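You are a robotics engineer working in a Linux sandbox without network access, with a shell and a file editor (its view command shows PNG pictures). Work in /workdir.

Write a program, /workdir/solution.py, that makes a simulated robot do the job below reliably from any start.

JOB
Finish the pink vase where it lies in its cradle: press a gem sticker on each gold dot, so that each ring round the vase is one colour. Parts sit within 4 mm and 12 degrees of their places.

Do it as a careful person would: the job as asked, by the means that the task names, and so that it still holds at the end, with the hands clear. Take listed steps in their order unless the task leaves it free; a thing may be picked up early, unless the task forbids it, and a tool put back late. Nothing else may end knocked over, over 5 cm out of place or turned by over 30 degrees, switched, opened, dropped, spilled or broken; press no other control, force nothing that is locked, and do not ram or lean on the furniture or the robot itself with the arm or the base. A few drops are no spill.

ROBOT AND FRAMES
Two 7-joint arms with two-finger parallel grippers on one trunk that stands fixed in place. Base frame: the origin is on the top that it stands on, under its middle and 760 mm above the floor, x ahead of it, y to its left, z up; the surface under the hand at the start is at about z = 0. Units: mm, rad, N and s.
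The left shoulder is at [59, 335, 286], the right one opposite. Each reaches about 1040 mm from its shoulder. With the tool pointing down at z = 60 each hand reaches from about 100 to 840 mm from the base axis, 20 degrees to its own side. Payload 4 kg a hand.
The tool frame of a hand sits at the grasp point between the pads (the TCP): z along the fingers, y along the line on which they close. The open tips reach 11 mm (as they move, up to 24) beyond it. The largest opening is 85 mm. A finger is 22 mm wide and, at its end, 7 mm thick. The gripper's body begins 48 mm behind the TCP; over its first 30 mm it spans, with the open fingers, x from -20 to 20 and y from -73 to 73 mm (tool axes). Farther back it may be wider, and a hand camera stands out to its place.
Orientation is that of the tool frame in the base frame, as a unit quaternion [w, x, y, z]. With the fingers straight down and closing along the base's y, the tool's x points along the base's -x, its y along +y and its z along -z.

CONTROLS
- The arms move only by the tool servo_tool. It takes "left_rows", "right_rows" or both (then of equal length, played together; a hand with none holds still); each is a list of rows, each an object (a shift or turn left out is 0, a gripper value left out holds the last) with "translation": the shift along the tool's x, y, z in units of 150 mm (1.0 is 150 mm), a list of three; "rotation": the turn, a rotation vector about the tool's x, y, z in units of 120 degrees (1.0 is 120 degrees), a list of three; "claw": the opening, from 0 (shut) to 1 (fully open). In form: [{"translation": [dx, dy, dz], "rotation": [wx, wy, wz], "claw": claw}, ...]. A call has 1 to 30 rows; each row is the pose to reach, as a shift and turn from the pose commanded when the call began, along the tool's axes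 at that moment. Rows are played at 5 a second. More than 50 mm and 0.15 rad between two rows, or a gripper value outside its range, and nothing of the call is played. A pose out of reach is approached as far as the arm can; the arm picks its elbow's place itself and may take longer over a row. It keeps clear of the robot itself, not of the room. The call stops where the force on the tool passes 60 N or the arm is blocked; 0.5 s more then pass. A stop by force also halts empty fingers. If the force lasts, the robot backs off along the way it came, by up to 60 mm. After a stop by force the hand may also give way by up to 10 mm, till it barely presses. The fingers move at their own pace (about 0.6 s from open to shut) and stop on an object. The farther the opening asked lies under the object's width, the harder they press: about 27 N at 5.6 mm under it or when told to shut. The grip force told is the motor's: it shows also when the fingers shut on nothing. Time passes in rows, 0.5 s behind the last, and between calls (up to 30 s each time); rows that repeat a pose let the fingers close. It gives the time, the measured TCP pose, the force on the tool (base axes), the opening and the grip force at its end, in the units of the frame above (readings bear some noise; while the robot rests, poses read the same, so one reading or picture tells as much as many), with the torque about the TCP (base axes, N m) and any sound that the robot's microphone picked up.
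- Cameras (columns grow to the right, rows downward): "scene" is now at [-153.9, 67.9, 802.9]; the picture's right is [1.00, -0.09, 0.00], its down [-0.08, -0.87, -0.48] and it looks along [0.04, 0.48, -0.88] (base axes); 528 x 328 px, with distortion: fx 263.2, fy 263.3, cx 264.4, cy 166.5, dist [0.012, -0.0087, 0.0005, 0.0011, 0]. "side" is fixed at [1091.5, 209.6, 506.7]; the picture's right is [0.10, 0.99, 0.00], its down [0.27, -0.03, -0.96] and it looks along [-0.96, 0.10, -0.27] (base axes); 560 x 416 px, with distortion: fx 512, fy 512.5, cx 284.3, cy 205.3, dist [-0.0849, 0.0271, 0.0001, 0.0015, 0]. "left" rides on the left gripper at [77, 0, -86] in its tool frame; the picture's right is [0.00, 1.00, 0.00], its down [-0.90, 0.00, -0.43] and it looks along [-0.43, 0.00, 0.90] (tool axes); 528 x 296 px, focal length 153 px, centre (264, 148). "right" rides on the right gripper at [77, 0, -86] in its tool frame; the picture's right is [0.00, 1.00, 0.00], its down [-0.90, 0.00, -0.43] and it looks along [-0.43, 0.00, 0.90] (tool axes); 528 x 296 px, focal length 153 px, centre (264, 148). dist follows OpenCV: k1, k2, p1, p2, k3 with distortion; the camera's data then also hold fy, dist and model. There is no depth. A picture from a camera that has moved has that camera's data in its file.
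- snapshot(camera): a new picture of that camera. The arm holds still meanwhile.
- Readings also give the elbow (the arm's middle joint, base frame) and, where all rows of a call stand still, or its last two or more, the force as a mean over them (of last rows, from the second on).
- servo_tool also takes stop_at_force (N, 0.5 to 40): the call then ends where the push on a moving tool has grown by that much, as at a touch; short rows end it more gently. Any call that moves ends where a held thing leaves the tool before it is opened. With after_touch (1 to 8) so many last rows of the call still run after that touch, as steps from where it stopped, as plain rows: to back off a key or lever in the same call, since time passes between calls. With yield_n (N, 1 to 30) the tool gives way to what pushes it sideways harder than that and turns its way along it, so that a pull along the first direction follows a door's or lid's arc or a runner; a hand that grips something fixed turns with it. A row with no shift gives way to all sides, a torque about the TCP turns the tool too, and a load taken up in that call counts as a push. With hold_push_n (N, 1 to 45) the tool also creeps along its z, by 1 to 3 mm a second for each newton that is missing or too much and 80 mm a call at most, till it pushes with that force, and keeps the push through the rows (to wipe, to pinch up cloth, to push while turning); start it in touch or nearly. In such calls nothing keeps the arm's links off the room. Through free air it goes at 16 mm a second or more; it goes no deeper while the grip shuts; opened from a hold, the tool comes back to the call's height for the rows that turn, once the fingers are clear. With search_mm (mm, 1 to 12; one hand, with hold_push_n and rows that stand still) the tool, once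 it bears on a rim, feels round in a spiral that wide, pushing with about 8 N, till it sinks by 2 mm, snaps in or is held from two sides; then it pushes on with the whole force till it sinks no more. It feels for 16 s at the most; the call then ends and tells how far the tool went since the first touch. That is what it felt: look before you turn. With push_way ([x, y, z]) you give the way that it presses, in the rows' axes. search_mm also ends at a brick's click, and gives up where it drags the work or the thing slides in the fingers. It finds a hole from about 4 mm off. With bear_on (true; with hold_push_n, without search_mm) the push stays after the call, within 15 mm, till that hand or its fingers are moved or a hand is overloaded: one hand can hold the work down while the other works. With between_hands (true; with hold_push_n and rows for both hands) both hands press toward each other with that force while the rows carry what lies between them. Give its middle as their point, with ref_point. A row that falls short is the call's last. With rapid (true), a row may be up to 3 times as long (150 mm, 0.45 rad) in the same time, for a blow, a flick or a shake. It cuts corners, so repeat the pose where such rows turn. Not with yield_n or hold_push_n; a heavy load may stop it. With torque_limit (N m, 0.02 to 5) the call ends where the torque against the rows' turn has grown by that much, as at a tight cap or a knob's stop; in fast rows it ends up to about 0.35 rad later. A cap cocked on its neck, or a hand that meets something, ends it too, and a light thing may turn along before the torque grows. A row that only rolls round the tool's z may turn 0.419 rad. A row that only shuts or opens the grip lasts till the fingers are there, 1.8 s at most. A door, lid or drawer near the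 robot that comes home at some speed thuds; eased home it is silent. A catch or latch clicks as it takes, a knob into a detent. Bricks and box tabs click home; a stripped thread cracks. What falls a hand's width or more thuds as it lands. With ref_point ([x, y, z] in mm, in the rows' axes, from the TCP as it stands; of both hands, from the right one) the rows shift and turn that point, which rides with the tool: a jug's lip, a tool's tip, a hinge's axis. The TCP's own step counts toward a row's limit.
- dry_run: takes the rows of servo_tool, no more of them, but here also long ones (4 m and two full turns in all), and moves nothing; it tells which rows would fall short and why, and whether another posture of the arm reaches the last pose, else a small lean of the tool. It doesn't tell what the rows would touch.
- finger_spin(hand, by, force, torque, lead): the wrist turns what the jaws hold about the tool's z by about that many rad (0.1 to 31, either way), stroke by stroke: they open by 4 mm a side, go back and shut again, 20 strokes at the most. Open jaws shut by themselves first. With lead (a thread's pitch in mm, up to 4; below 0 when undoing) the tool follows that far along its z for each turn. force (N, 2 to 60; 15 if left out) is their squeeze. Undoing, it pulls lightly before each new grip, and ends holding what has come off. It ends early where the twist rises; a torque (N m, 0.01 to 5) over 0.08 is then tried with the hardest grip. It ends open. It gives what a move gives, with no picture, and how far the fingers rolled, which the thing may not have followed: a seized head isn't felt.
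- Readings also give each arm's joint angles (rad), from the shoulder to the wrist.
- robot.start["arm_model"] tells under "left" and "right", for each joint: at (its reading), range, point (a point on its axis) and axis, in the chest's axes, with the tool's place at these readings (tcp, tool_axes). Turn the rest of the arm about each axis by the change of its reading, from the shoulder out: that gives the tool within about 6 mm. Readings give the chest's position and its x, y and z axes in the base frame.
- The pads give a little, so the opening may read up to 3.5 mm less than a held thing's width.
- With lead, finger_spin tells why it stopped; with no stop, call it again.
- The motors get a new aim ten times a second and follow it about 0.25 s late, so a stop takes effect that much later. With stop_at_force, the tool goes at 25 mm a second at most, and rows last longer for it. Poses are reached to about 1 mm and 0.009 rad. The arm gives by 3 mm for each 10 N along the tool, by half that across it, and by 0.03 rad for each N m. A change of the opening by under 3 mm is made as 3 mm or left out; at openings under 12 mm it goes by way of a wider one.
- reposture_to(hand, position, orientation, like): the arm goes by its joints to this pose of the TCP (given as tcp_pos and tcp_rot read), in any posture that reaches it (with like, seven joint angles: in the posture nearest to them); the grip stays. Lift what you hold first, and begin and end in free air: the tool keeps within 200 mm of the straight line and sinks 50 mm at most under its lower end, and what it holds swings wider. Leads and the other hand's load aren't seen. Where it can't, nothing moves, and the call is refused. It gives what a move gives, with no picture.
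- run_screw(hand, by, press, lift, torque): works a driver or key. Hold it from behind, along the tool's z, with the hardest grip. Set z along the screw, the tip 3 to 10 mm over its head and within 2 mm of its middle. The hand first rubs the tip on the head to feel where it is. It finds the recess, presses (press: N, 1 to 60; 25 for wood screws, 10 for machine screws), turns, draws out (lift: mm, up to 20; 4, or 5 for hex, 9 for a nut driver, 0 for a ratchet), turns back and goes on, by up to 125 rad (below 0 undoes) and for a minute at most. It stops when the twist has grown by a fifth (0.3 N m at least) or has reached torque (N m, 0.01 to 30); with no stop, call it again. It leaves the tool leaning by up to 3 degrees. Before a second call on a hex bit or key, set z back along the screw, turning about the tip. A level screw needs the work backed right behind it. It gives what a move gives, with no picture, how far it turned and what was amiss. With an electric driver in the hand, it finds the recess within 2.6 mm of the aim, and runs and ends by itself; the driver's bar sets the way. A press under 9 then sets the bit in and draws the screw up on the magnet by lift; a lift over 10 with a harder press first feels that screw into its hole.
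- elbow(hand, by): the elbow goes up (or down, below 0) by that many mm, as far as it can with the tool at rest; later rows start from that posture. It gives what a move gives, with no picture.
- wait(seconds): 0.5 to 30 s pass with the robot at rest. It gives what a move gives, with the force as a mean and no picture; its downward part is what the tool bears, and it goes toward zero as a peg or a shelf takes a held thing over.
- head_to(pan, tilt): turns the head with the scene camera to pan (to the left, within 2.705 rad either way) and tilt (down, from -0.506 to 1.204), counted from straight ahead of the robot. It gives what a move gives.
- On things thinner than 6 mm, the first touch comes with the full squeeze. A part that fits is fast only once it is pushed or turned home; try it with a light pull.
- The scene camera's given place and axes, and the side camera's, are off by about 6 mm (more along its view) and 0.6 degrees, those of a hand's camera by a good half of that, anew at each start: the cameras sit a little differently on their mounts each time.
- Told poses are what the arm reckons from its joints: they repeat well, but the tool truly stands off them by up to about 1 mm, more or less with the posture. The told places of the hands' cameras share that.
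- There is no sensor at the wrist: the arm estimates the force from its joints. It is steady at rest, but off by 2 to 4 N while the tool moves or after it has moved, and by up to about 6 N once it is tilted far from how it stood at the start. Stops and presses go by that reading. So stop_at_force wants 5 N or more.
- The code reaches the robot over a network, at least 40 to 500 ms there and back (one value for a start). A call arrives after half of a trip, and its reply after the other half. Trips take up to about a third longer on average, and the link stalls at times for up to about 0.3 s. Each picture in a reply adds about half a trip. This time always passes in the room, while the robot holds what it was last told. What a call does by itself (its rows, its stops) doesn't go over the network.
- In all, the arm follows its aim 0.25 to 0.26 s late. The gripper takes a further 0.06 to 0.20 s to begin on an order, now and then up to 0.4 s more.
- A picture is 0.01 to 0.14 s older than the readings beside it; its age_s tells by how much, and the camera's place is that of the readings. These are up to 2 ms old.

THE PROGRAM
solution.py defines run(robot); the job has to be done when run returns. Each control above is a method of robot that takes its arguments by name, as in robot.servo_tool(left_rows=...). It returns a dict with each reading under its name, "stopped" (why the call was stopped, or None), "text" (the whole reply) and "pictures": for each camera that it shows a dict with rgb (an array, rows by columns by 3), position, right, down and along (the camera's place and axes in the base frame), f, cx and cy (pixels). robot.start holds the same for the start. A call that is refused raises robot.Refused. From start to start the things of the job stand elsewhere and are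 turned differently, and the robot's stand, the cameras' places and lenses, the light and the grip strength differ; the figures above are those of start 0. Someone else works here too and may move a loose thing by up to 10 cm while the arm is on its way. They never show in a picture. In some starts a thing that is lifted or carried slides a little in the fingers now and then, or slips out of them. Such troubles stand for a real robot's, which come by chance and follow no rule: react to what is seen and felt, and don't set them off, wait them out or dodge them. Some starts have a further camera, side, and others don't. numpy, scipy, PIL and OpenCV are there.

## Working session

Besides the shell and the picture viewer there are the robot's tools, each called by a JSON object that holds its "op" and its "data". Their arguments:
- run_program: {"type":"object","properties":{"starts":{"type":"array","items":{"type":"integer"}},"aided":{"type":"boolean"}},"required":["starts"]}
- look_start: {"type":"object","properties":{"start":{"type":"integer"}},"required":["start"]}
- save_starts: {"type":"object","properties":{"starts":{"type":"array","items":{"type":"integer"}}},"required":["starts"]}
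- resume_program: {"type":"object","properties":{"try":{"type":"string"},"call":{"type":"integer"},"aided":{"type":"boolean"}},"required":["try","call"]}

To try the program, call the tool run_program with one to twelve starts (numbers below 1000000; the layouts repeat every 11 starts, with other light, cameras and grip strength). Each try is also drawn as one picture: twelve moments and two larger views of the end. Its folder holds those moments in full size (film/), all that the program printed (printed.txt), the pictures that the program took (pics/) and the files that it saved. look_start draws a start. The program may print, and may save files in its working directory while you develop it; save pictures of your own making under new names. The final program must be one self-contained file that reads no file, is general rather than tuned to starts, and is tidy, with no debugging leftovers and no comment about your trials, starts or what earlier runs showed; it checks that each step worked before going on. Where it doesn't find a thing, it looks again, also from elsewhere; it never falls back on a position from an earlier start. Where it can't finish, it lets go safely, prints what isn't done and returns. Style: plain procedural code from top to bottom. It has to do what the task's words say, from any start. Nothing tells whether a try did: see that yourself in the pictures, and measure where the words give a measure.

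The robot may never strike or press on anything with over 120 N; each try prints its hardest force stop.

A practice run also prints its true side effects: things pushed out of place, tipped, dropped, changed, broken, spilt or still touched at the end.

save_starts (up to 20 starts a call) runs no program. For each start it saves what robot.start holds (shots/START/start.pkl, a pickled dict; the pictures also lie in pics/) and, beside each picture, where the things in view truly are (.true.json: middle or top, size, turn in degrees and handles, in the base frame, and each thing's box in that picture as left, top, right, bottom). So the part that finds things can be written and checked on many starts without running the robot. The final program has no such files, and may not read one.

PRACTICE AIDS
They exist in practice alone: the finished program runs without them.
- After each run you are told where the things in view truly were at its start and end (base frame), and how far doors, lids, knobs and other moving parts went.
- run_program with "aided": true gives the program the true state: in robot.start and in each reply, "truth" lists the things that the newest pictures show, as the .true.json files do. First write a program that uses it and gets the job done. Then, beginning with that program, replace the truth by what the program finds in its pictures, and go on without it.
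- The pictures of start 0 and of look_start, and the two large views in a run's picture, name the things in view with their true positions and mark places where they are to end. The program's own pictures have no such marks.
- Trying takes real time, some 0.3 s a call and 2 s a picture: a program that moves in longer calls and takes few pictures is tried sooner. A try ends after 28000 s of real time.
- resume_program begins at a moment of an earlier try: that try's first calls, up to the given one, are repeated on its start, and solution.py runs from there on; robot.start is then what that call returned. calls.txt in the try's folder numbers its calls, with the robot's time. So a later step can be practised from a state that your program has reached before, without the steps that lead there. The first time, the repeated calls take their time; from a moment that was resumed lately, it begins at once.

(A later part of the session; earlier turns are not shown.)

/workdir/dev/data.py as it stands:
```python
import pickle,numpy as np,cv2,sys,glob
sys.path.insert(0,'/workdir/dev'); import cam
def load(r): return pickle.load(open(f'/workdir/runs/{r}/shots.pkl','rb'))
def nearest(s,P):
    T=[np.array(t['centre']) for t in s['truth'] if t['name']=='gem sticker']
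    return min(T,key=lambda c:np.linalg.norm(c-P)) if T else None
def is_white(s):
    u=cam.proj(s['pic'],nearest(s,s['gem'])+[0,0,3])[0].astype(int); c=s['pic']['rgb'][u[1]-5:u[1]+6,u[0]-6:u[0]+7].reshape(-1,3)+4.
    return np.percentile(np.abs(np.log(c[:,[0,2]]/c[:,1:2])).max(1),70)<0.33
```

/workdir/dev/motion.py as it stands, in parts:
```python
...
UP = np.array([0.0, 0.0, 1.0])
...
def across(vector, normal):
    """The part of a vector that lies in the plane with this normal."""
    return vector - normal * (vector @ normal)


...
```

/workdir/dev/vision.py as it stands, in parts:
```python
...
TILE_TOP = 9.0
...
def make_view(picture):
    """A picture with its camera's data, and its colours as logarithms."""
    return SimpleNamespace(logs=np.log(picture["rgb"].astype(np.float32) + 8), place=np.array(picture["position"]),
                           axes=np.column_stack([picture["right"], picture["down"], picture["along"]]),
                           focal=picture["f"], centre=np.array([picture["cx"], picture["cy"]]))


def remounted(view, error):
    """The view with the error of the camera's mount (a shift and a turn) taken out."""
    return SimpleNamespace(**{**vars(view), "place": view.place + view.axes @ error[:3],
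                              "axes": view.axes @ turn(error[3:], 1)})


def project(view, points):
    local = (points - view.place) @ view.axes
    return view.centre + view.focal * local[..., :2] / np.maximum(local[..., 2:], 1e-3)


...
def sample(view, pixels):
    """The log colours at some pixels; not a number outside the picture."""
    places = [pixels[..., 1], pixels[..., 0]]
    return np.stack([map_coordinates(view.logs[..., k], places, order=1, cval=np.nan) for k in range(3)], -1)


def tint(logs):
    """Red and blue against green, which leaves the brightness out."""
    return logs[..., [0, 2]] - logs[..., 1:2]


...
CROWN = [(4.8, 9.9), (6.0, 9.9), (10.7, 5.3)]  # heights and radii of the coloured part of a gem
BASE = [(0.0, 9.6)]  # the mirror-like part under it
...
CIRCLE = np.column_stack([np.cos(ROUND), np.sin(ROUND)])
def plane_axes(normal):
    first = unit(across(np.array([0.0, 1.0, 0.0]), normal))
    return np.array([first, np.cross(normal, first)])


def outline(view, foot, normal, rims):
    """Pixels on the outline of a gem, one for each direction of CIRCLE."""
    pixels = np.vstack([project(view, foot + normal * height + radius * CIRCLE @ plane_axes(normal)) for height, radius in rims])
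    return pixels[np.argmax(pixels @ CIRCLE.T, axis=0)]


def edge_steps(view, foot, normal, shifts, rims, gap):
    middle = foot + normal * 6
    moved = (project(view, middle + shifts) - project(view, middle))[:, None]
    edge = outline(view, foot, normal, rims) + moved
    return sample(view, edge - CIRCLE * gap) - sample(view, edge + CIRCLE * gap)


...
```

```bash
cd /workdir; python3 - <<'E'
s=open('dev/vision.py').read()
a=s.index('def edge_steps')
s=s[:a]+'''def edge_worth(colour_step, light_step):
    """How much the steps in colour and in brightness across a line make it an edge, from 0 to 3."""
    worth = 2 * np.tanh(np.linalg.norm(tint(colour_step), axis=-1) / 0.35) + np.tanh(np.abs(light_step.mean(-1)) / 0.12)
    return np.nan_to_num(worth)


def outline_score(view, foot, normal, shifts, sides=slice(None)):
    """How well a gem's outline fits the picture at each of some shifts from `foot`."""
    middle = foot + normal * 6
    moved = (project(view, middle + shifts) - project(view, middle))[:, None]
    steps = []
    for rims, gap in ((CROWN, 1.2), (CROWN + BASE, 0.9)):
        edge = outline(view, foot, normal, rims) + moved
        steps.append(sample(view, edge - CIRCLE * gap) - sample(view, edge + CIRCLE * gap))
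    return edge_worth(*steps)[:, sides].mean(1)


def grid(normal, reach, step):
    ticks = np.arange(-reach, reach + step / 2, step)
    return np.stack(np.meshgrid(ticks, ticks), -1) @ plane_axes(normal)


def hue(logs):
    """The middle colour of some samples: on the unit circle if it is vivid, near zero if it is white."""
    middle = np.nanmedian(tint(logs).reshape(-1, 2), axis=0)
    return middle / max(np.linalg.norm(middle), 0.45)


def same_colour(one, other):
    return np.linalg.norm(one - other) < 0.5


def fit_gem(views, foot, normal, reach):
    """The gem whose outline best fits the views near `foot`, with the score of that fit."""
    shifts = grid(normal, reach, 0.5).reshape(-1, 3)
    scores = np.mean([outline_score(view, foot, normal, shifts) for view in views], axis=0)
    foot = foot + shifts[scores.argmax()]
    crown = foot + normal * 8.5 + grid(normal, 4.5, 1.5)
    rim = foot + 17 * CIRCLE @ plane_axes(normal)
    inside = np.array([sample(view, project(view, crown)) for view in views])
    ring = np.array([sample(view, project(view, rim)) for view in views])
    calm = np.mean([edge_worth(d, d).mean() for d in ring - np.roll(ring, 1, 1)])
    return SimpleNamespace(foot=foot, score=scores.max(), colour=hue(inside), each=[outline_score(v, foot, normal, np.zeros((1,3)))[0] for v in views], light=np.nanmedian(inside), ring=np.nanmedian(ring), ringhue=hue(ring), calm=calm)


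def roundness(view, places):
    """For a level grid of places a millimetre apart: how much a gem's rim shows round each."""
    flat = cv2.GaussianBlur(sample(view, project(view, places + UP * 5)), (0, 0), 0.7)
    total = 0
    for way in CIRCLE[::2]:
        inner, outer = (np.roll(flat, -np.round(way * radius).astype(int), (1, 0)) for radius in (8.3, 11.9))
        total += edge_worth(inner - outer, inner - outer) / 16
    return total


def gems_in(views, spot, heights=(TILE_TOP, 0.0)):
    found = []
    for height in heights:
        places = across(spot, UP) + UP * height + grid(UP, 125, 1)
        score = np.median([roundness(view, places) for view in views], axis=0)
        peaks = (score == cv2.dilate(score, np.ones((17, 17)))) & (score > 0.35)
        found += [fit_gem(views, place, UP, 2.5) for place in places[peaks]]
    found.sort(key=lambda gem: -gem.score)
    return [gem for k, gem in enumerate(found) if all(np.linalg.norm(gem.foot - other.foot) > 17 for other in found[:k])]
'''
open('dev/vision.py','w').write(s)
E
cat > dev/t.py <<'E'
from data import *
from vision import *
import time,warnings; warnings.simplefilter('ignore')
np.set_printoptions(precision=2,suppress=True,linewidth=200)
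E=pickle.load(open('/workdir/dev/mount.pkl','rb'))
tip={'2':2.74,'3':2.26,'4':3.07,'5':4.63,'6':2.4,'7':2.31}
TP=[];FP=[]
for r in ['022_start%d'%s for s in range(2,8)]:
    S=load(r); m=E[r].copy(); m[1]-=(tip[r[-1]]-2.7)*0.84
    ts=[s for s in S if s['tag']=='tile']
    G=np.array(list({tuple(t['centre']) for s in ts for t in s['truth'] if t['name']=='gem sticker'}))
    for part in (ts[:3],ts[3:]):
        views=[remounted(make_view(s['pic']),m) for s in part]
        mine=G[np.linalg.norm(G-part[0]['pose'][0],axis=1)<300]; t=time.time()
        F=gems_in(views,mine.mean(0)); hit=0
        for g in F:
            d=np.linalg.norm(mine[:,:2]-g.foot[:2],axis=1); row=[g.score,min(g.each),*g.colour,g.light,g.ring,*g.ringhue,g.calm,g.foot[2],d.min()]
            (TP if d.min()<6 else FP).append(row); hit+=d.min()<6
        print(r,len(mine),'hit',hit,'of',len(F),'%.1fs'%(time.time()-t))
TP=np.array(TP);FP=np.array(FP); w=np.linalg.norm(TP[:,2:4],axis=1)<.7
print('score min hue light ring ringhue calm z err'); print(TP[w]); print(TP[~w].min(0),TP[~w].max(0),sep='\n')
for c in ([.5,.87],[-.85,.53],[-.83,-.55]):
    k=np.linalg.norm(TP[:,2:4]-c,axis=1)<.5; print(k.sum(),TP[k,2:4].min(0),TP[k,2:4].max(0))
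    k=np.linalg.norm(FP[:,2:4]-c,axis=1)<.5; print('FP',k.sum(),FP[k][np.argsort(-FP[k,0])][:4],sep='\n')
k=np.linalg.norm(FP[:,2:4],axis=1)<.6; print('FP white',k.sum()); print(FP[k][np.argsort(FP[k,8]-FP[k,1])][:14])
E
python3 dev/t.py
```

```text
022_start2 6 hit 6 of 80 4.0s
022_start2 5 hit 5 of 74 3.1s
022_start3 6 hit 6 of 78 3.6s
022_start3 5 hit 5 of 69 3.6s
022_start4 6 hit 6 of 71 4.1s
022_start4 5 hit 5 of 70 3.9s
022_start5 6 hit 5 of 71 3.7s
022_start5 5 hit 4 of 63 2.8s
022_start6 6 hit 6 of 75 4.7s
022_start6 5 hit 5 of 70 3.0s
022_start7 6 hit 6 of 79 5.5s
022_start7 5 hit 5 of 80 4.7s
score min hue light ring ringhue calm z err
[[ 0.97  0.87  0.11 -0.07  5.19  5.18  0.08 -0.08  0.18  9.    0.67]
 [ 0.92  0.74  0.1  -0.06  5.25  4.98  0.08 -0.08  0.25  9.    1.49]
 [ 0.92  0.88  0.06 -0.1   5.37  5.3   0.02 -0.11  0.2   9.    0.97]
 [ 0.9   0.87  0.05 -0.09  5.35  5.08  0.02 -0.12  0.27  9.    0.2 ]
 [ 1.04  0.95 -0.01 -0.04  5.14  5.13 -0.02 -0.06  0.14  9.    0.5 ]
 [ 1.01  0.87  0.01 -0.06  4.88  4.68 -0.02 -0.08  0.26  9.    0.72]
 [ 0.84  0.63 -0.    0.    5.57  5.53 -0.04 -0.    0.15  9.    0.17]
 [ 0.78  0.56 -0.02  0.    5.42  5.36 -0.07  0.    0.22  0.    2.69]
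 [ 0.94  0.93  0.01 -0.01  5.55  5.47  0.02 -0.07  0.18  9.    1.49]
 [ 0.7   0.55  0.05 -0.09  5.35  5.31  0.03 -0.1   0.25  9.    2.02]]
[ 2.29  1.64 -0.94 -0.59  4.12  4.61 -0.06 -0.2   0.09  0.    0.17]
[2.96 2.95 0.63 0.88 5.36 5.56 0.21 0.   0.31 9.   5.52]
18 [0.48 0.78] [0.63 0.88]
FP
0
[]
18 [-0.82  0.51] [-0.5   0.67]
FP
5
[[  1.64   1.47  -0.54   0.24   5.26   4.56   0.19  -0.72   0.61   0.    66.11]
 [  1.35   1.12  -0.54   0.23   5.29   4.96  -0.21   0.02   1.03   0.    67.13]
 [  1.32   1.24  -0.5    0.24   5.4    5.29  -0.25   0.02   0.97   0.   111.02]
 [  1.29   1.24  -0.52   0.24   5.37   5.32  -0.28   0.05   0.97   0.    85.9 ]]
18 [-0.94 -0.59] [-0.81 -0.35]
FP
0
[]
FP white 204
[[ 1.64  1.47 -0.54  0.24  5.26  4.56  0.19 -0.72  0.61  0.   66.11]
 [ 1.62  1.52 -0.43  0.14  5.19  4.59  0.3  -0.78  0.73  0.   57.69]
 [ 1.71  1.63 -0.48  0.12  4.99  4.86  0.03 -0.13  0.84  0.   48.44]
 [ 1.53  1.43 -0.07 -0.04  5.1   4.16  0.21 -0.71  0.78  9.   90.32]
 [ 1.33  1.25 -0.03 -0.01  4.93  4.15  0.1  -0.32  0.62  0.   80.72]
 [ 1.63  1.55  0.02 -0.12  5.12  3.99  0.24 -0.65  0.92  9.   20.75]
 [ 1.34  1.19  0.01 -0.1   4.03  3.53  0.24 -0.54  0.57  0.   87.54]
 [ 1.19  1.1   0.01 -0.08  5.56  4.62  0.27 -0.76  0.48  9.   66.46]
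 [ 1.17  1.06 -0.02 -0.06  5.08  4.06  0.25 -0.79  0.46  0.   67.44]
 [ 1.66  1.65 -0.02 -0.06  5.17  4.18  0.2  -0.78  1.05  9.   19.8 ]
 [ 1.62  1.54  0.2  -0.17  5.17  4.22  0.56 -0.63  0.96  9.   19.93]
 [ 1.75  1.6   0.19 -0.18  5.07  3.79  0.62 -0.78  1.02  0.   27.86]
 [ 1.25  1.14  0.23 -0.22  4.39  3.97  0.36 -0.4   0.56  0.   94.94]
 [ 1.55  1.41  0.03 -0.14  5.08  4.12  0.31 -0.81  0.85  9.   86.23]]
```

```bash
cd /workdir; python3 - <<'E'
s=open('dev/vision.py').read()
a=s.index('def roundness')
s=s[:a]+'''def roundness(view, places):
    """For a level grid of places a millimetre apart: how much a gem's rim shows round each."""
    flat = cv2.GaussianBlur(sample(view, project(view, places + UP * 4)), (0, 0), 0.7)
    total = 0
    for way in CIRCLE[::2]:
        inner, outer, far = (np.roll(flat, -np.round(way * radius).astype(int), (1, 0)) for radius in (8.3, 11.9, 15.5))
        total += (edge_worth(inner - outer, inner - outer) - edge_worth(far - outer, far - outer)) / 16
    return total


def gems_in(views, spot, reach=125):
    places = spot + grid(UP, reach, 1)
    score = np.mean([roundness(view, places) for view in views], axis=0)
    peaks = (score == cv2.dilate(score, np.ones((17, 17)))) & (score > 0.05)
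    found = [fit_gem(views, place, UP, 3.5) for place in places[peaks]]
    for g,s in zip(found,score[peaks]): g.coarse=s
    return found
'''
open('dev/vision.py','w').write(s)
E
cat > dev/t.py <<'E'
from data import *
from vision import *
import time,warnings; warnings.simplefilter('ignore')
np.set_printoptions(precision=2,suppress=True,linewidth=200)
E=pickle.load(open('/workdir/dev/mount.pkl','rb'))
tip={'2':2.74,'3':2.26,'4':3.07,'5':4.63,'6':2.4,'7':2.31}
for mode in ('survey','hover'):
  TP=[];FP=[]
  for r in ['022_start%d'%s for s in range(2,8)]:
    S=load(r); m=E[r].copy(); m[1]-=(tip[r[-1]]-2.7)*0.84
    ts=[s for s in S if s['tag']=='tile']
    G=np.array(list({tuple(t['centre']) for s in ts for t in s['truth'] if t['name']=='gem sticker'}))
    for part in ((ts[:3],ts[3:]) if mode=='survey' else [[s] for s in S if s['tag']=='hover']):
        views=[remounted(make_view(s['pic']),m) for s in part]
        mine=G[np.linalg.norm(G-part[0]['pose'][0],axis=1)<300] if mode=='survey' else nearest(part[0],part[0]['gem'])[None]; t=time.time()
        F=gems_in(views,mine.mean(0)-UP*5,125 if mode=='survey' else 36); hit=0
        if mode=='hover': F=[g for g in F if np.linalg.norm(g.foot-mine[0])<22]
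        for g in F:
            d=np.linalg.norm(mine[:,:2]-g.foot[:2],axis=1); row=[g.score,min(g.each),*g.colour,g.light,g.ring,*g.ringhue,g.calm,g.coarse,d.min()]
            (TP if d.min()<6 else FP).append(row); hit+=d.min()<6
        if hit!=len(mine): print(r,len(mine),'hit',hit,'of',len(F),'%.1fs'%(time.time()-t))
  TP=np.array(TP);FP=np.array(FP); w=np.linalg.norm(TP[:,2:4],axis=1)<.5
  print(mode,'score min hue light ring ringhue calm coarse err'); print(TP[w]); print(TP[~w].min(0),TP[~w].max(0),sep='\n')
  k=(FP[:,8]<.45); print('FP calm',k.sum(),len(FP)); print(FP[k][np.argsort(-FP[k,0])][:10])
  print('FP coarse'); print(FP[np.argsort(-FP[:,9])][:6])
E
python3 dev/t.py
```

```text
survey score min hue light ring ringhue calm coarse err
[[ 0.97  0.87  0.11 -0.07  5.19  5.18  0.08 -0.08  0.18  0.5   0.67]
 [ 0.92  0.74  0.1  -0.06  5.25  4.98  0.08 -0.08  0.25  0.44  1.49]
 [ 0.93  0.89  0.06 -0.09  5.36  5.3   0.02 -0.11  0.19  0.5   0.67]
 [ 0.9   0.87  0.05 -0.09  5.35  5.08  0.02 -0.12  0.27  0.46  0.2 ]
 [ 1.04  0.95 -0.01 -0.04  5.14  5.13 -0.02 -0.06  0.14  0.57  0.5 ]
 [ 1.    0.87  0.01 -0.06  4.88  4.68 -0.02 -0.08  0.26  0.46  0.72]
 [ 0.79  0.47  0.24 -0.17  5.17  5.22  0.2  -0.17  0.15  0.35  1.72]
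 [ 0.83  0.67  0.22 -0.15  5.19  4.99  0.2  -0.18  0.2   0.38  1.12]
 [ 0.84  0.63 -0.    0.    5.57  5.53 -0.04 -0.    0.15  0.57  0.17]
 [ 0.74  0.46 -0.02  0.    5.42  5.34 -0.07  0.    0.21  0.29  1.17]
 [ 0.94  0.93  0.01 -0.01  5.55  5.47  0.02 -0.07  0.18  0.54  1.49]
 [ 0.7   0.55  0.05 -0.09  5.35  5.31  0.03 -0.1   0.25  0.28  2.02]]
[ 2.3   1.64 -0.94 -0.59  4.12  4.61 -0.06 -0.2   0.09  1.74  0.17]
[2.96 2.95 0.63 0.88 5.36 5.56 0.21 0.   0.31 2.23 2.  ]
FP calm 570 2007
[[  0.84   0.76   0.25  -0.73   4.37   4.66   0.22  -0.68   0.45   0.31  34.21]
 [  0.83   0.78   0.3   -0.83   3.98   4.22   0.27  -0.79   0.45   0.35  38.27]
 [  0.82   0.77   0.48  -0.88   4.13   4.31   0.48  -0.88   0.44   0.27  33.54]
 [  0.76   0.21   0.19  -0.16   5.25   4.38   0.44  -0.59   0.42   0.43  64.92]
 [  0.71   0.48   0.29  -0.69   4.33   4.28   0.32  -0.79   0.44   0.2   81.25]
 [  0.71   0.53   0.31  -0.9    3.99   4.22   0.29  -0.82   0.44   0.32  36.12]
 [  0.7    0.67   0.02  -0.13   5.28   5.22   0.02  -0.13   0.42   0.26  40.24]
 [  0.7    0.61  -0.03  -0.06   5.03   4.89  -0.02  -0.07   0.44   0.27  45.75]
 [  0.7    0.67  -0.02  -0.07   4.88   4.83  -0.01  -0.08   0.44   0.25  36.35]
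 [  0.69   0.     0.6   -0.8    4.85   4.25   0.62  -0.79   0.42   0.36 110.79]]
FP coarse
[[  2.14   1.84   0.36  -0.93   4.     4.12   0.38  -0.92   1.91   0.72 101.96]
 [  1.63   1.45   0.38  -0.91   4.36   5.02   0.02  -0.11   1.     0.72  35.26]
 [  1.5    1.4    0.35  -0.94   3.39   4.55   0.38  -0.92   0.86   0.7   35.48]
 [  1.55   1.41   0.03  -0.14   5.08   4.12   0.31  -0.81   0.85   0.7   86.23]
 [  1.82   1.59  -0.01  -0.07   5.02   3.8    0.34  -0.71   1.04   0.69  19.81]
 [  1.04   0.9   -0.43   0.15   5.22   5.09  -0.15   0.05   0.82   0.68  74.99]]
022_start2 1 hit 2 of 4 0.1s
022_start3 1 hit 2 of 5 0.1s
022_start4 1 hit 2 of 5 0.1s
022_start6 1 hit 2 of 5 0.1s
022_start7 1 hit 2 of 4 0.2s
hover score min hue light ring ringhue calm coarse err
[[ 0.66  0.64  0.14 -0.11  4.87  5.08  0.1  -0.1   0.38  0.41  3.5 ]
 [ 1.05  1.06  0.14 -0.1   5.02  5.13  0.09 -0.09  0.36  0.46  1.  ]
 [ 1.05  1.05  0.2  -0.13  4.66  4.6   0.12 -0.14  0.39  0.6   0.5 ]
 [ 0.88  0.87  0.07 -0.12  5.13  5.19  0.03 -0.12  0.35  0.4   2.55]
 [ 0.63  0.62  0.08 -0.15  4.82  4.8   0.05 -0.18  0.4   0.37  5.7 ]
 [ 0.82  0.79  0.1  -0.19  4.86  4.77  0.03 -0.17  0.35  0.46  1.8 ]
 [ 1.01  1.01  0.06 -0.1   4.61  4.69 -0.   -0.1   0.36  0.34  1.58]
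 [ 0.64  0.63  0.04 -0.11  4.48  4.64 -0.01 -0.1   0.45  0.33  3.64]
 [ 0.83  0.8   0.03 -0.08  4.66  4.73 -0.01 -0.09  0.42  0.53  1.12]
 [ 0.65  0.65  0.25 -0.18  4.9   5.03  0.21 -0.17  0.36  0.42  2.92]
 [ 0.68  0.69  0.27 -0.18  5.01  4.99  0.22 -0.18  0.34  0.49  2.5 ]
 [ 0.6   0.64 -0.01 -0.02  5.29  5.46 -0.04 -0.01  0.32  0.41  4.5 ]
 [ 0.94  0.95 -0.   -0.    5.42  5.49 -0.04 -0.01  0.26  0.4   0.71]
 [ 0.84  0.86  0.01 -0.06  4.98  4.92 -0.04 -0.04  0.41  0.56  1.41]
 [ 0.67  0.68  0.06 -0.08  5.17  5.39  0.04 -0.08  0.37  0.48  4.61]
 [ 1.01  1.01  0.06 -0.08  5.28  5.41  0.03 -0.09  0.28  0.5   1.  ]
 [ 0.86  0.84  0.11 -0.16  4.97  4.82  0.06 -0.14  0.4   0.69  0.71]]
[ 2.35  2.26 -0.91 -0.58  3.8   4.24 -0.06 -0.21  0.32  1.33  0.  ]
[ 2.88  2.87  0.62  0.89  5.01  5.56  0.23 -0.    0.77  1.96  2.5 ]
FP calm 9 235
[[ 0.63  0.64  0.15 -0.11  4.58  4.61  0.13 -0.14  0.41  0.32  6.73]
 [ 0.62  0.58  0.   -0.1   4.47  4.7   0.   -0.09  0.44  0.22  9.19]
 [ 0.5   0.49  0.1  -0.12  4.85  4.79  0.1  -0.12  0.45  0.2  14.23]
 [ 0.46  0.45 -0.05 -0.03  5.1   5.16 -0.05 -0.03  0.42  0.18 19.91]
 [ 0.45  0.42  0.1  -0.09  5.14  5.04  0.1  -0.1   0.39  0.2  18.07]
 [ 0.4   0.42 -0.02 -0.08  4.88  4.85 -0.02 -0.08  0.4   0.24 19.01]
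 [ 0.32  0.32  0.2  -0.17  5.11  5.1   0.2  -0.18  0.45  0.2  17.73]
 [ 0.31  0.31  0.02 -0.13  5.07  5.    0.02 -0.14  0.44  0.21 16.29]
 [ 0.29  0.28  0.03 -0.15  4.9   4.96  0.03 -0.15  0.43  0.19 20.7 ]]
FP coarse
[[ 1.53  1.47 -0.04 -0.02  5.46  4.53  0.13 -0.05  1.24  1.06 17.33]
 [ 1.52  1.44  0.2  -0.18  4.97  3.99  0.68 -0.26  1.16  1.01 20.35]
 [ 1.56  1.49  0.02 -0.12  5.11  3.99  0.05 -0.19  1.44  0.96 17.1 ]
 [ 1.25  1.27  0.19 -0.18  5.    4.55  0.2  -0.18  1.08  0.87 18.03]
 [ 1.68  1.67  0.01 -0.1   4.72  3.39  0.01 -0.94  1.26  0.84 19.14]
 [ 1.74  1.76  0.11 -0.1   5.05  3.99  0.16 -0.8   1.22  0.8  19.04]]
```

```bash
cd /workdir; ls; ls dev; ls runs | tail -30; cat dev/motion.py
```

```text
dev
pics
runs
shots
solution.py
start0
__pycache__
aided1.py
aided2.py
cam.py
cases.pkl
cases.py
crop.py
data.py
kin.py
lib.py
m_scene.png
m_side.png
mont.py
motion.py
mount.pkl
pm.py
sh.py
t.py
t2.py
t3.py
vision.py
z.png
z.py
014_start22
015_start0
015_start11
015_start22
016_start0
016_start11
016_start22
017_start0
017_start11
017_start22
017_start33
017_start44
017_start55
018_start0
018_start44
018_start55
019_start0
019_start44
019_start55
020_start1
020_start7
021_start7
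022_start2
022_start3
022_start4
022_start5
022_start6
022_start7
023_start14
023_start3
import pickle
from types import SimpleNamespace

import cv2
import numpy as np
from scipy.optimize import least_squares
from scipy.spatial.transform import Rotation

UP = np.array([0.0, 0.0, 1.0])

# The hand and the arm (mm).
FINGER_CORNER = np.array([11.0, 0.0, 24.0])  # camera-side end of the fingers, in tool axes
CAMERA_PLACE = np.array([77.0, 0.0, -86.0])
WRIST_PLACE = np.array([0.0, 0.0, -310.0])
LEAST_FOLD = 258.0  # the wrist cannot come much nearer to the shoulder than this
POST_ROOM = 150.0  # kept free round the head's post if possible
SWING_RADIUS = 105.0
SWING_LEAN = np.radians(32)

# The work (mm).
VASE_RADIUS = 42.0
GEM_WIDTH = 19.3
GEM_HEIGHT = 10.7


class Trouble(Exception):
    """A step did not work."""


class Short(Trouble):
    """The arm did not reach a pose."""


# ---------------------------------------------------------------- geometry

def unit(vector):
    return vector / np.linalg.norm(vector)


def across(vector, normal):
    """The part of a vector that lies in the plane with this normal."""
    return vector - normal * (vector @ normal)


def turn(axis, angle):
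    return Rotation.from_rotvec(np.asarray(axis) * angle).as_matrix()


def tool_axes(normal, out, lean):
    """Fingers toward a surface, the camera on the side `out`, the wrist leaning that way."""
    out = unit(across(out, normal))
    x = out * np.cos(lean) - normal * np.sin(lean)
    z = -out * np.sin(lean) - normal * np.cos(lean)
    return np.column_stack([x, np.cross(z, x), z])


def pose_over(foot, normal, out, lean, height):
    """The pose with the fingers either side of a gem at `foot`, their ends `height` above it."""
    axes = tool_axes(normal, out, lean)
    overlap = np.clip(0.9 / np.tan(lean + 1e-6), 1.5, 11.0)
    corner = foot + unit(across(out, normal)) * overlap + normal * height
    return corner - axes @ FINGER_CORNER, axes


def outward(arm, point):
    return unit(across(point - arm.shoulder, UP))


def within_fold(arm, pose):
    return np.linalg.norm(pose[0] + pose[1] @ WRIST_PLACE - arm.shoulder) >= LEAST_FOLD


def least_lean(arm, foot, normal, out):
    """The smallest lean at which the arm reaches a place so near to its base, or None."""
    for lean in np.radians(np.arange(0, 40, 2)):
        if all(within_fold(arm, pose_over(foot, normal, out, lean, h)) for h in (0, 45)):
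            return lean
    return None


def unfolded(arm, pose):
    """A pose in free air, leaned outward as far as the arm needs."""
    place, axes = pose
    step = turn(np.cross(UP, outward(arm, place)), 0.02)
    for _ in range(40):
        if within_fold(arm, (place, axes)):
            break
        axes = step @ axes
    return place, axes


def post_distance(pose):
    return min(np.linalg.norm((pose[0] + pose[1] @ part)[:2]) for part in (CAMERA_PLACE, WRIST_PLACE))


def plan_grasp(arm, foot, normal, least=0.0):
    """The side and lean with which to take a gem: upright if possible, and clear of the post."""
    options = []
    for yaw in np.radians(np.arange(-75, 76, 15)):
        out = turn(UP, yaw) @ outward(arm, foot)
        lean = least_lean(arm, foot, normal, out)
        if lean is not None:
            lean = max(lean, least)
            crowding = max(POST_ROOM - post_distance(pose_over(foot, normal, out, lean, 0)), 0)
            options.append((lean + 0.1 * abs(yaw) + 0.01 * crowding, out, lean))
    if not options:
        raise Trouble("a gem lies out of the hand's reach")
    return min(options, key=lambda option: option[0])[1:]


# ---------------------------------------------------------------- moving

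def reading(arm, name):
    return np.array(arm.reply[f"{arm.hand}_{name}"])


def measured_pose(arm):
    return reading(arm, "tcp_pos"), Rotation.from_quat(np.roll(reading(arm, "tcp_rot"), -1)).as_matrix()


def play(arm, poses, opening=None):
    """Plays one row for each pose, with the fingers told to the opening (mm) if one is given."""
    for first in range(0, len(poses), 30):
        place, axes = arm.aim
        rows = [{"translation": (axes.T @ (p - place) / 150).tolist(),
                 "rotation": (Rotation.from_matrix(axes.T @ r).as_rotvec() / np.radians(120)).tolist()}
                for p, r in poses[first:first + 30]]
        if opening is not None:
            for row in rows:
                row["claw"] = opening / 85
        arm.reply = arm.robot.servo_tool(**{f"{arm.hand}_rows": rows})
        arm.aim = poses[first:first + 30][-1]
        extra=[x for x in arm.reply['text'].split('\n') if not x.startswith(('left_','right_','clock','chest','head','truth','left joints','right joints'))]
        if extra: log(arm,'TEXT',extra)
        if arm.reply["stopped"]:
            arm.aim = measured_pose(arm)
            raise Trouble(f"the arm was stopped: {arm.reply['stopped']}")
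        if "out of reach" in arm.reply["text"]:
            arm.aim = measured_pose(arm)
            raise Short("the arm fell short of a pose")


def steps_between(start, goal, length, sweep):
    angle = Rotation.from_matrix(start[1].T @ goal[1]).magnitude()
    return int(np.ceil(max(np.linalg.norm(goal[0] - start[0]) / length, angle / sweep, 1)))


def blend(start, goal, share):
    twist = Rotation.from_matrix(start[1].T @ goal[1]).as_rotvec()
    return start[0] + (goal[0] - start[0]) * share, start[1] @ turn(twist, share)


def line(start, goal, length=25.0, sweep=0.135):
    count = steps_between(start, goal, length, sweep)
    return [blend(start, goal, (k + 1) / count) for k in range(count)]


def move(arm, goal, opening=None, length=25.0, rest=1):
    """Goes straight to a pose and rests there for some rows."""
    play(arm, line(arm.aim, goal, length) + [goal] * rest, opening)


def set_fingers(arm, opening):
    play(arm, [arm.aim] * 4, opening)


def shifted(pose, shift):
    return pose[0] + shift, pose[1]


def swung(arm, pose, angle):
    """A pose turned about the axis of the arm's base."""
    swing = turn(UP, angle)
    return arm.shoulder + swing @ (pose[0] - arm.shoulder), swing @ pose[1]


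def bearing(arm, point):
    return np.arctan2(*(point - arm.shoulder)[1::-1])


def raise_elbow(arm):
    before = np.round(reading(arm, 'joint angles'), 2)
    arm.reply = arm.robot.elbow(hand=arm.hand, by=300)
    log(arm, 'ELBOW', before, np.round(reading(arm, 'joint angles'), 2), 'off %.1f' % np.linalg.norm(measured_pose(arm)[0] - arm.aim[0]), [x for x in arm.reply['text'].split('\n') if not x.startswith(('left_','right_','clock','chest','head','truth','left joints','right joints'))])


def travel(arm, goal, opening=None):
    try:
        travel_once(arm, goal, opening)
    except Short:
        log(arm, 'SHORT')
        raise_elbow(arm)
        travel_once(arm, goal, opening)
    if abs(reading(arm, 'joint angles')[2]) > 0.9:
        raise_elbow(arm)


def tucked(arm, angle):
    """The pose close to the arm's base in which the hand swings round it."""
    out = turn(UP, angle)[:, 0]
    return across(arm.shoulder, UP) + out * SWING_RADIUS + UP * arm.safe_height, tool_axes(UP, out, SWING_LEAN)


def travel_once(arm, goal, opening=None):
    """Goes to a pose in free air: above the vase, and tightly round the front of the arm's base."""
    stops = [shifted(pose, UP * max(arm.safe_height - pose[0][2], 0)) for pose in (arm.aim, goal)]
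    a, b = bearing(arm, arm.aim[0]), bearing(arm, goal[0])
    if abs(b - a) > 1.0:
        stops[1:1] = [tucked(arm, angle) for angle in np.linspace(a, b, int(abs(b - a) / 0.13) + 2)]
    poses = [arm.aim]
    for stop in stops + [goal]:
        for pose in line(poses[-1], unfolded(arm, stop)):
            poses += line(poses[-1], unfolded(arm, pose), 45.0, 0.145)
    play(arm, poses[1:] + [goal] * 2, opening)
    place, axes = measured_pose(arm)
    miss = np.linalg.norm(place - goal[0]); twist = Rotation.from_matrix(axes.T @ goal[1]).magnitude()
    log(arm, 'travel', len(poses), 'miss %.1f %.3f' % (miss, twist), np.round(reading(arm, 'joint angles'), 2))


def push_along(arm, normal):
    return reading(arm, "contact_force") @ normal


def feel(arm, pose, normal, depth=2.5):
    """Lowers the hand to `depth` under a pose; returns how far above that pose it came to rest."""
    above = shifted(pose, normal * 4)
    below = shifted(pose, -normal * depth)
    play(arm, line(arm.aim, above, 12.0) + line(above, below, 1.5) + [below] * 2)
    return (measured_pose(arm)[0] - pose[0]) @ normal


def log(arm, *words):
    print('%.0f' % arm.reply['clock'], *words, file=arm.log, flush=True)
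```

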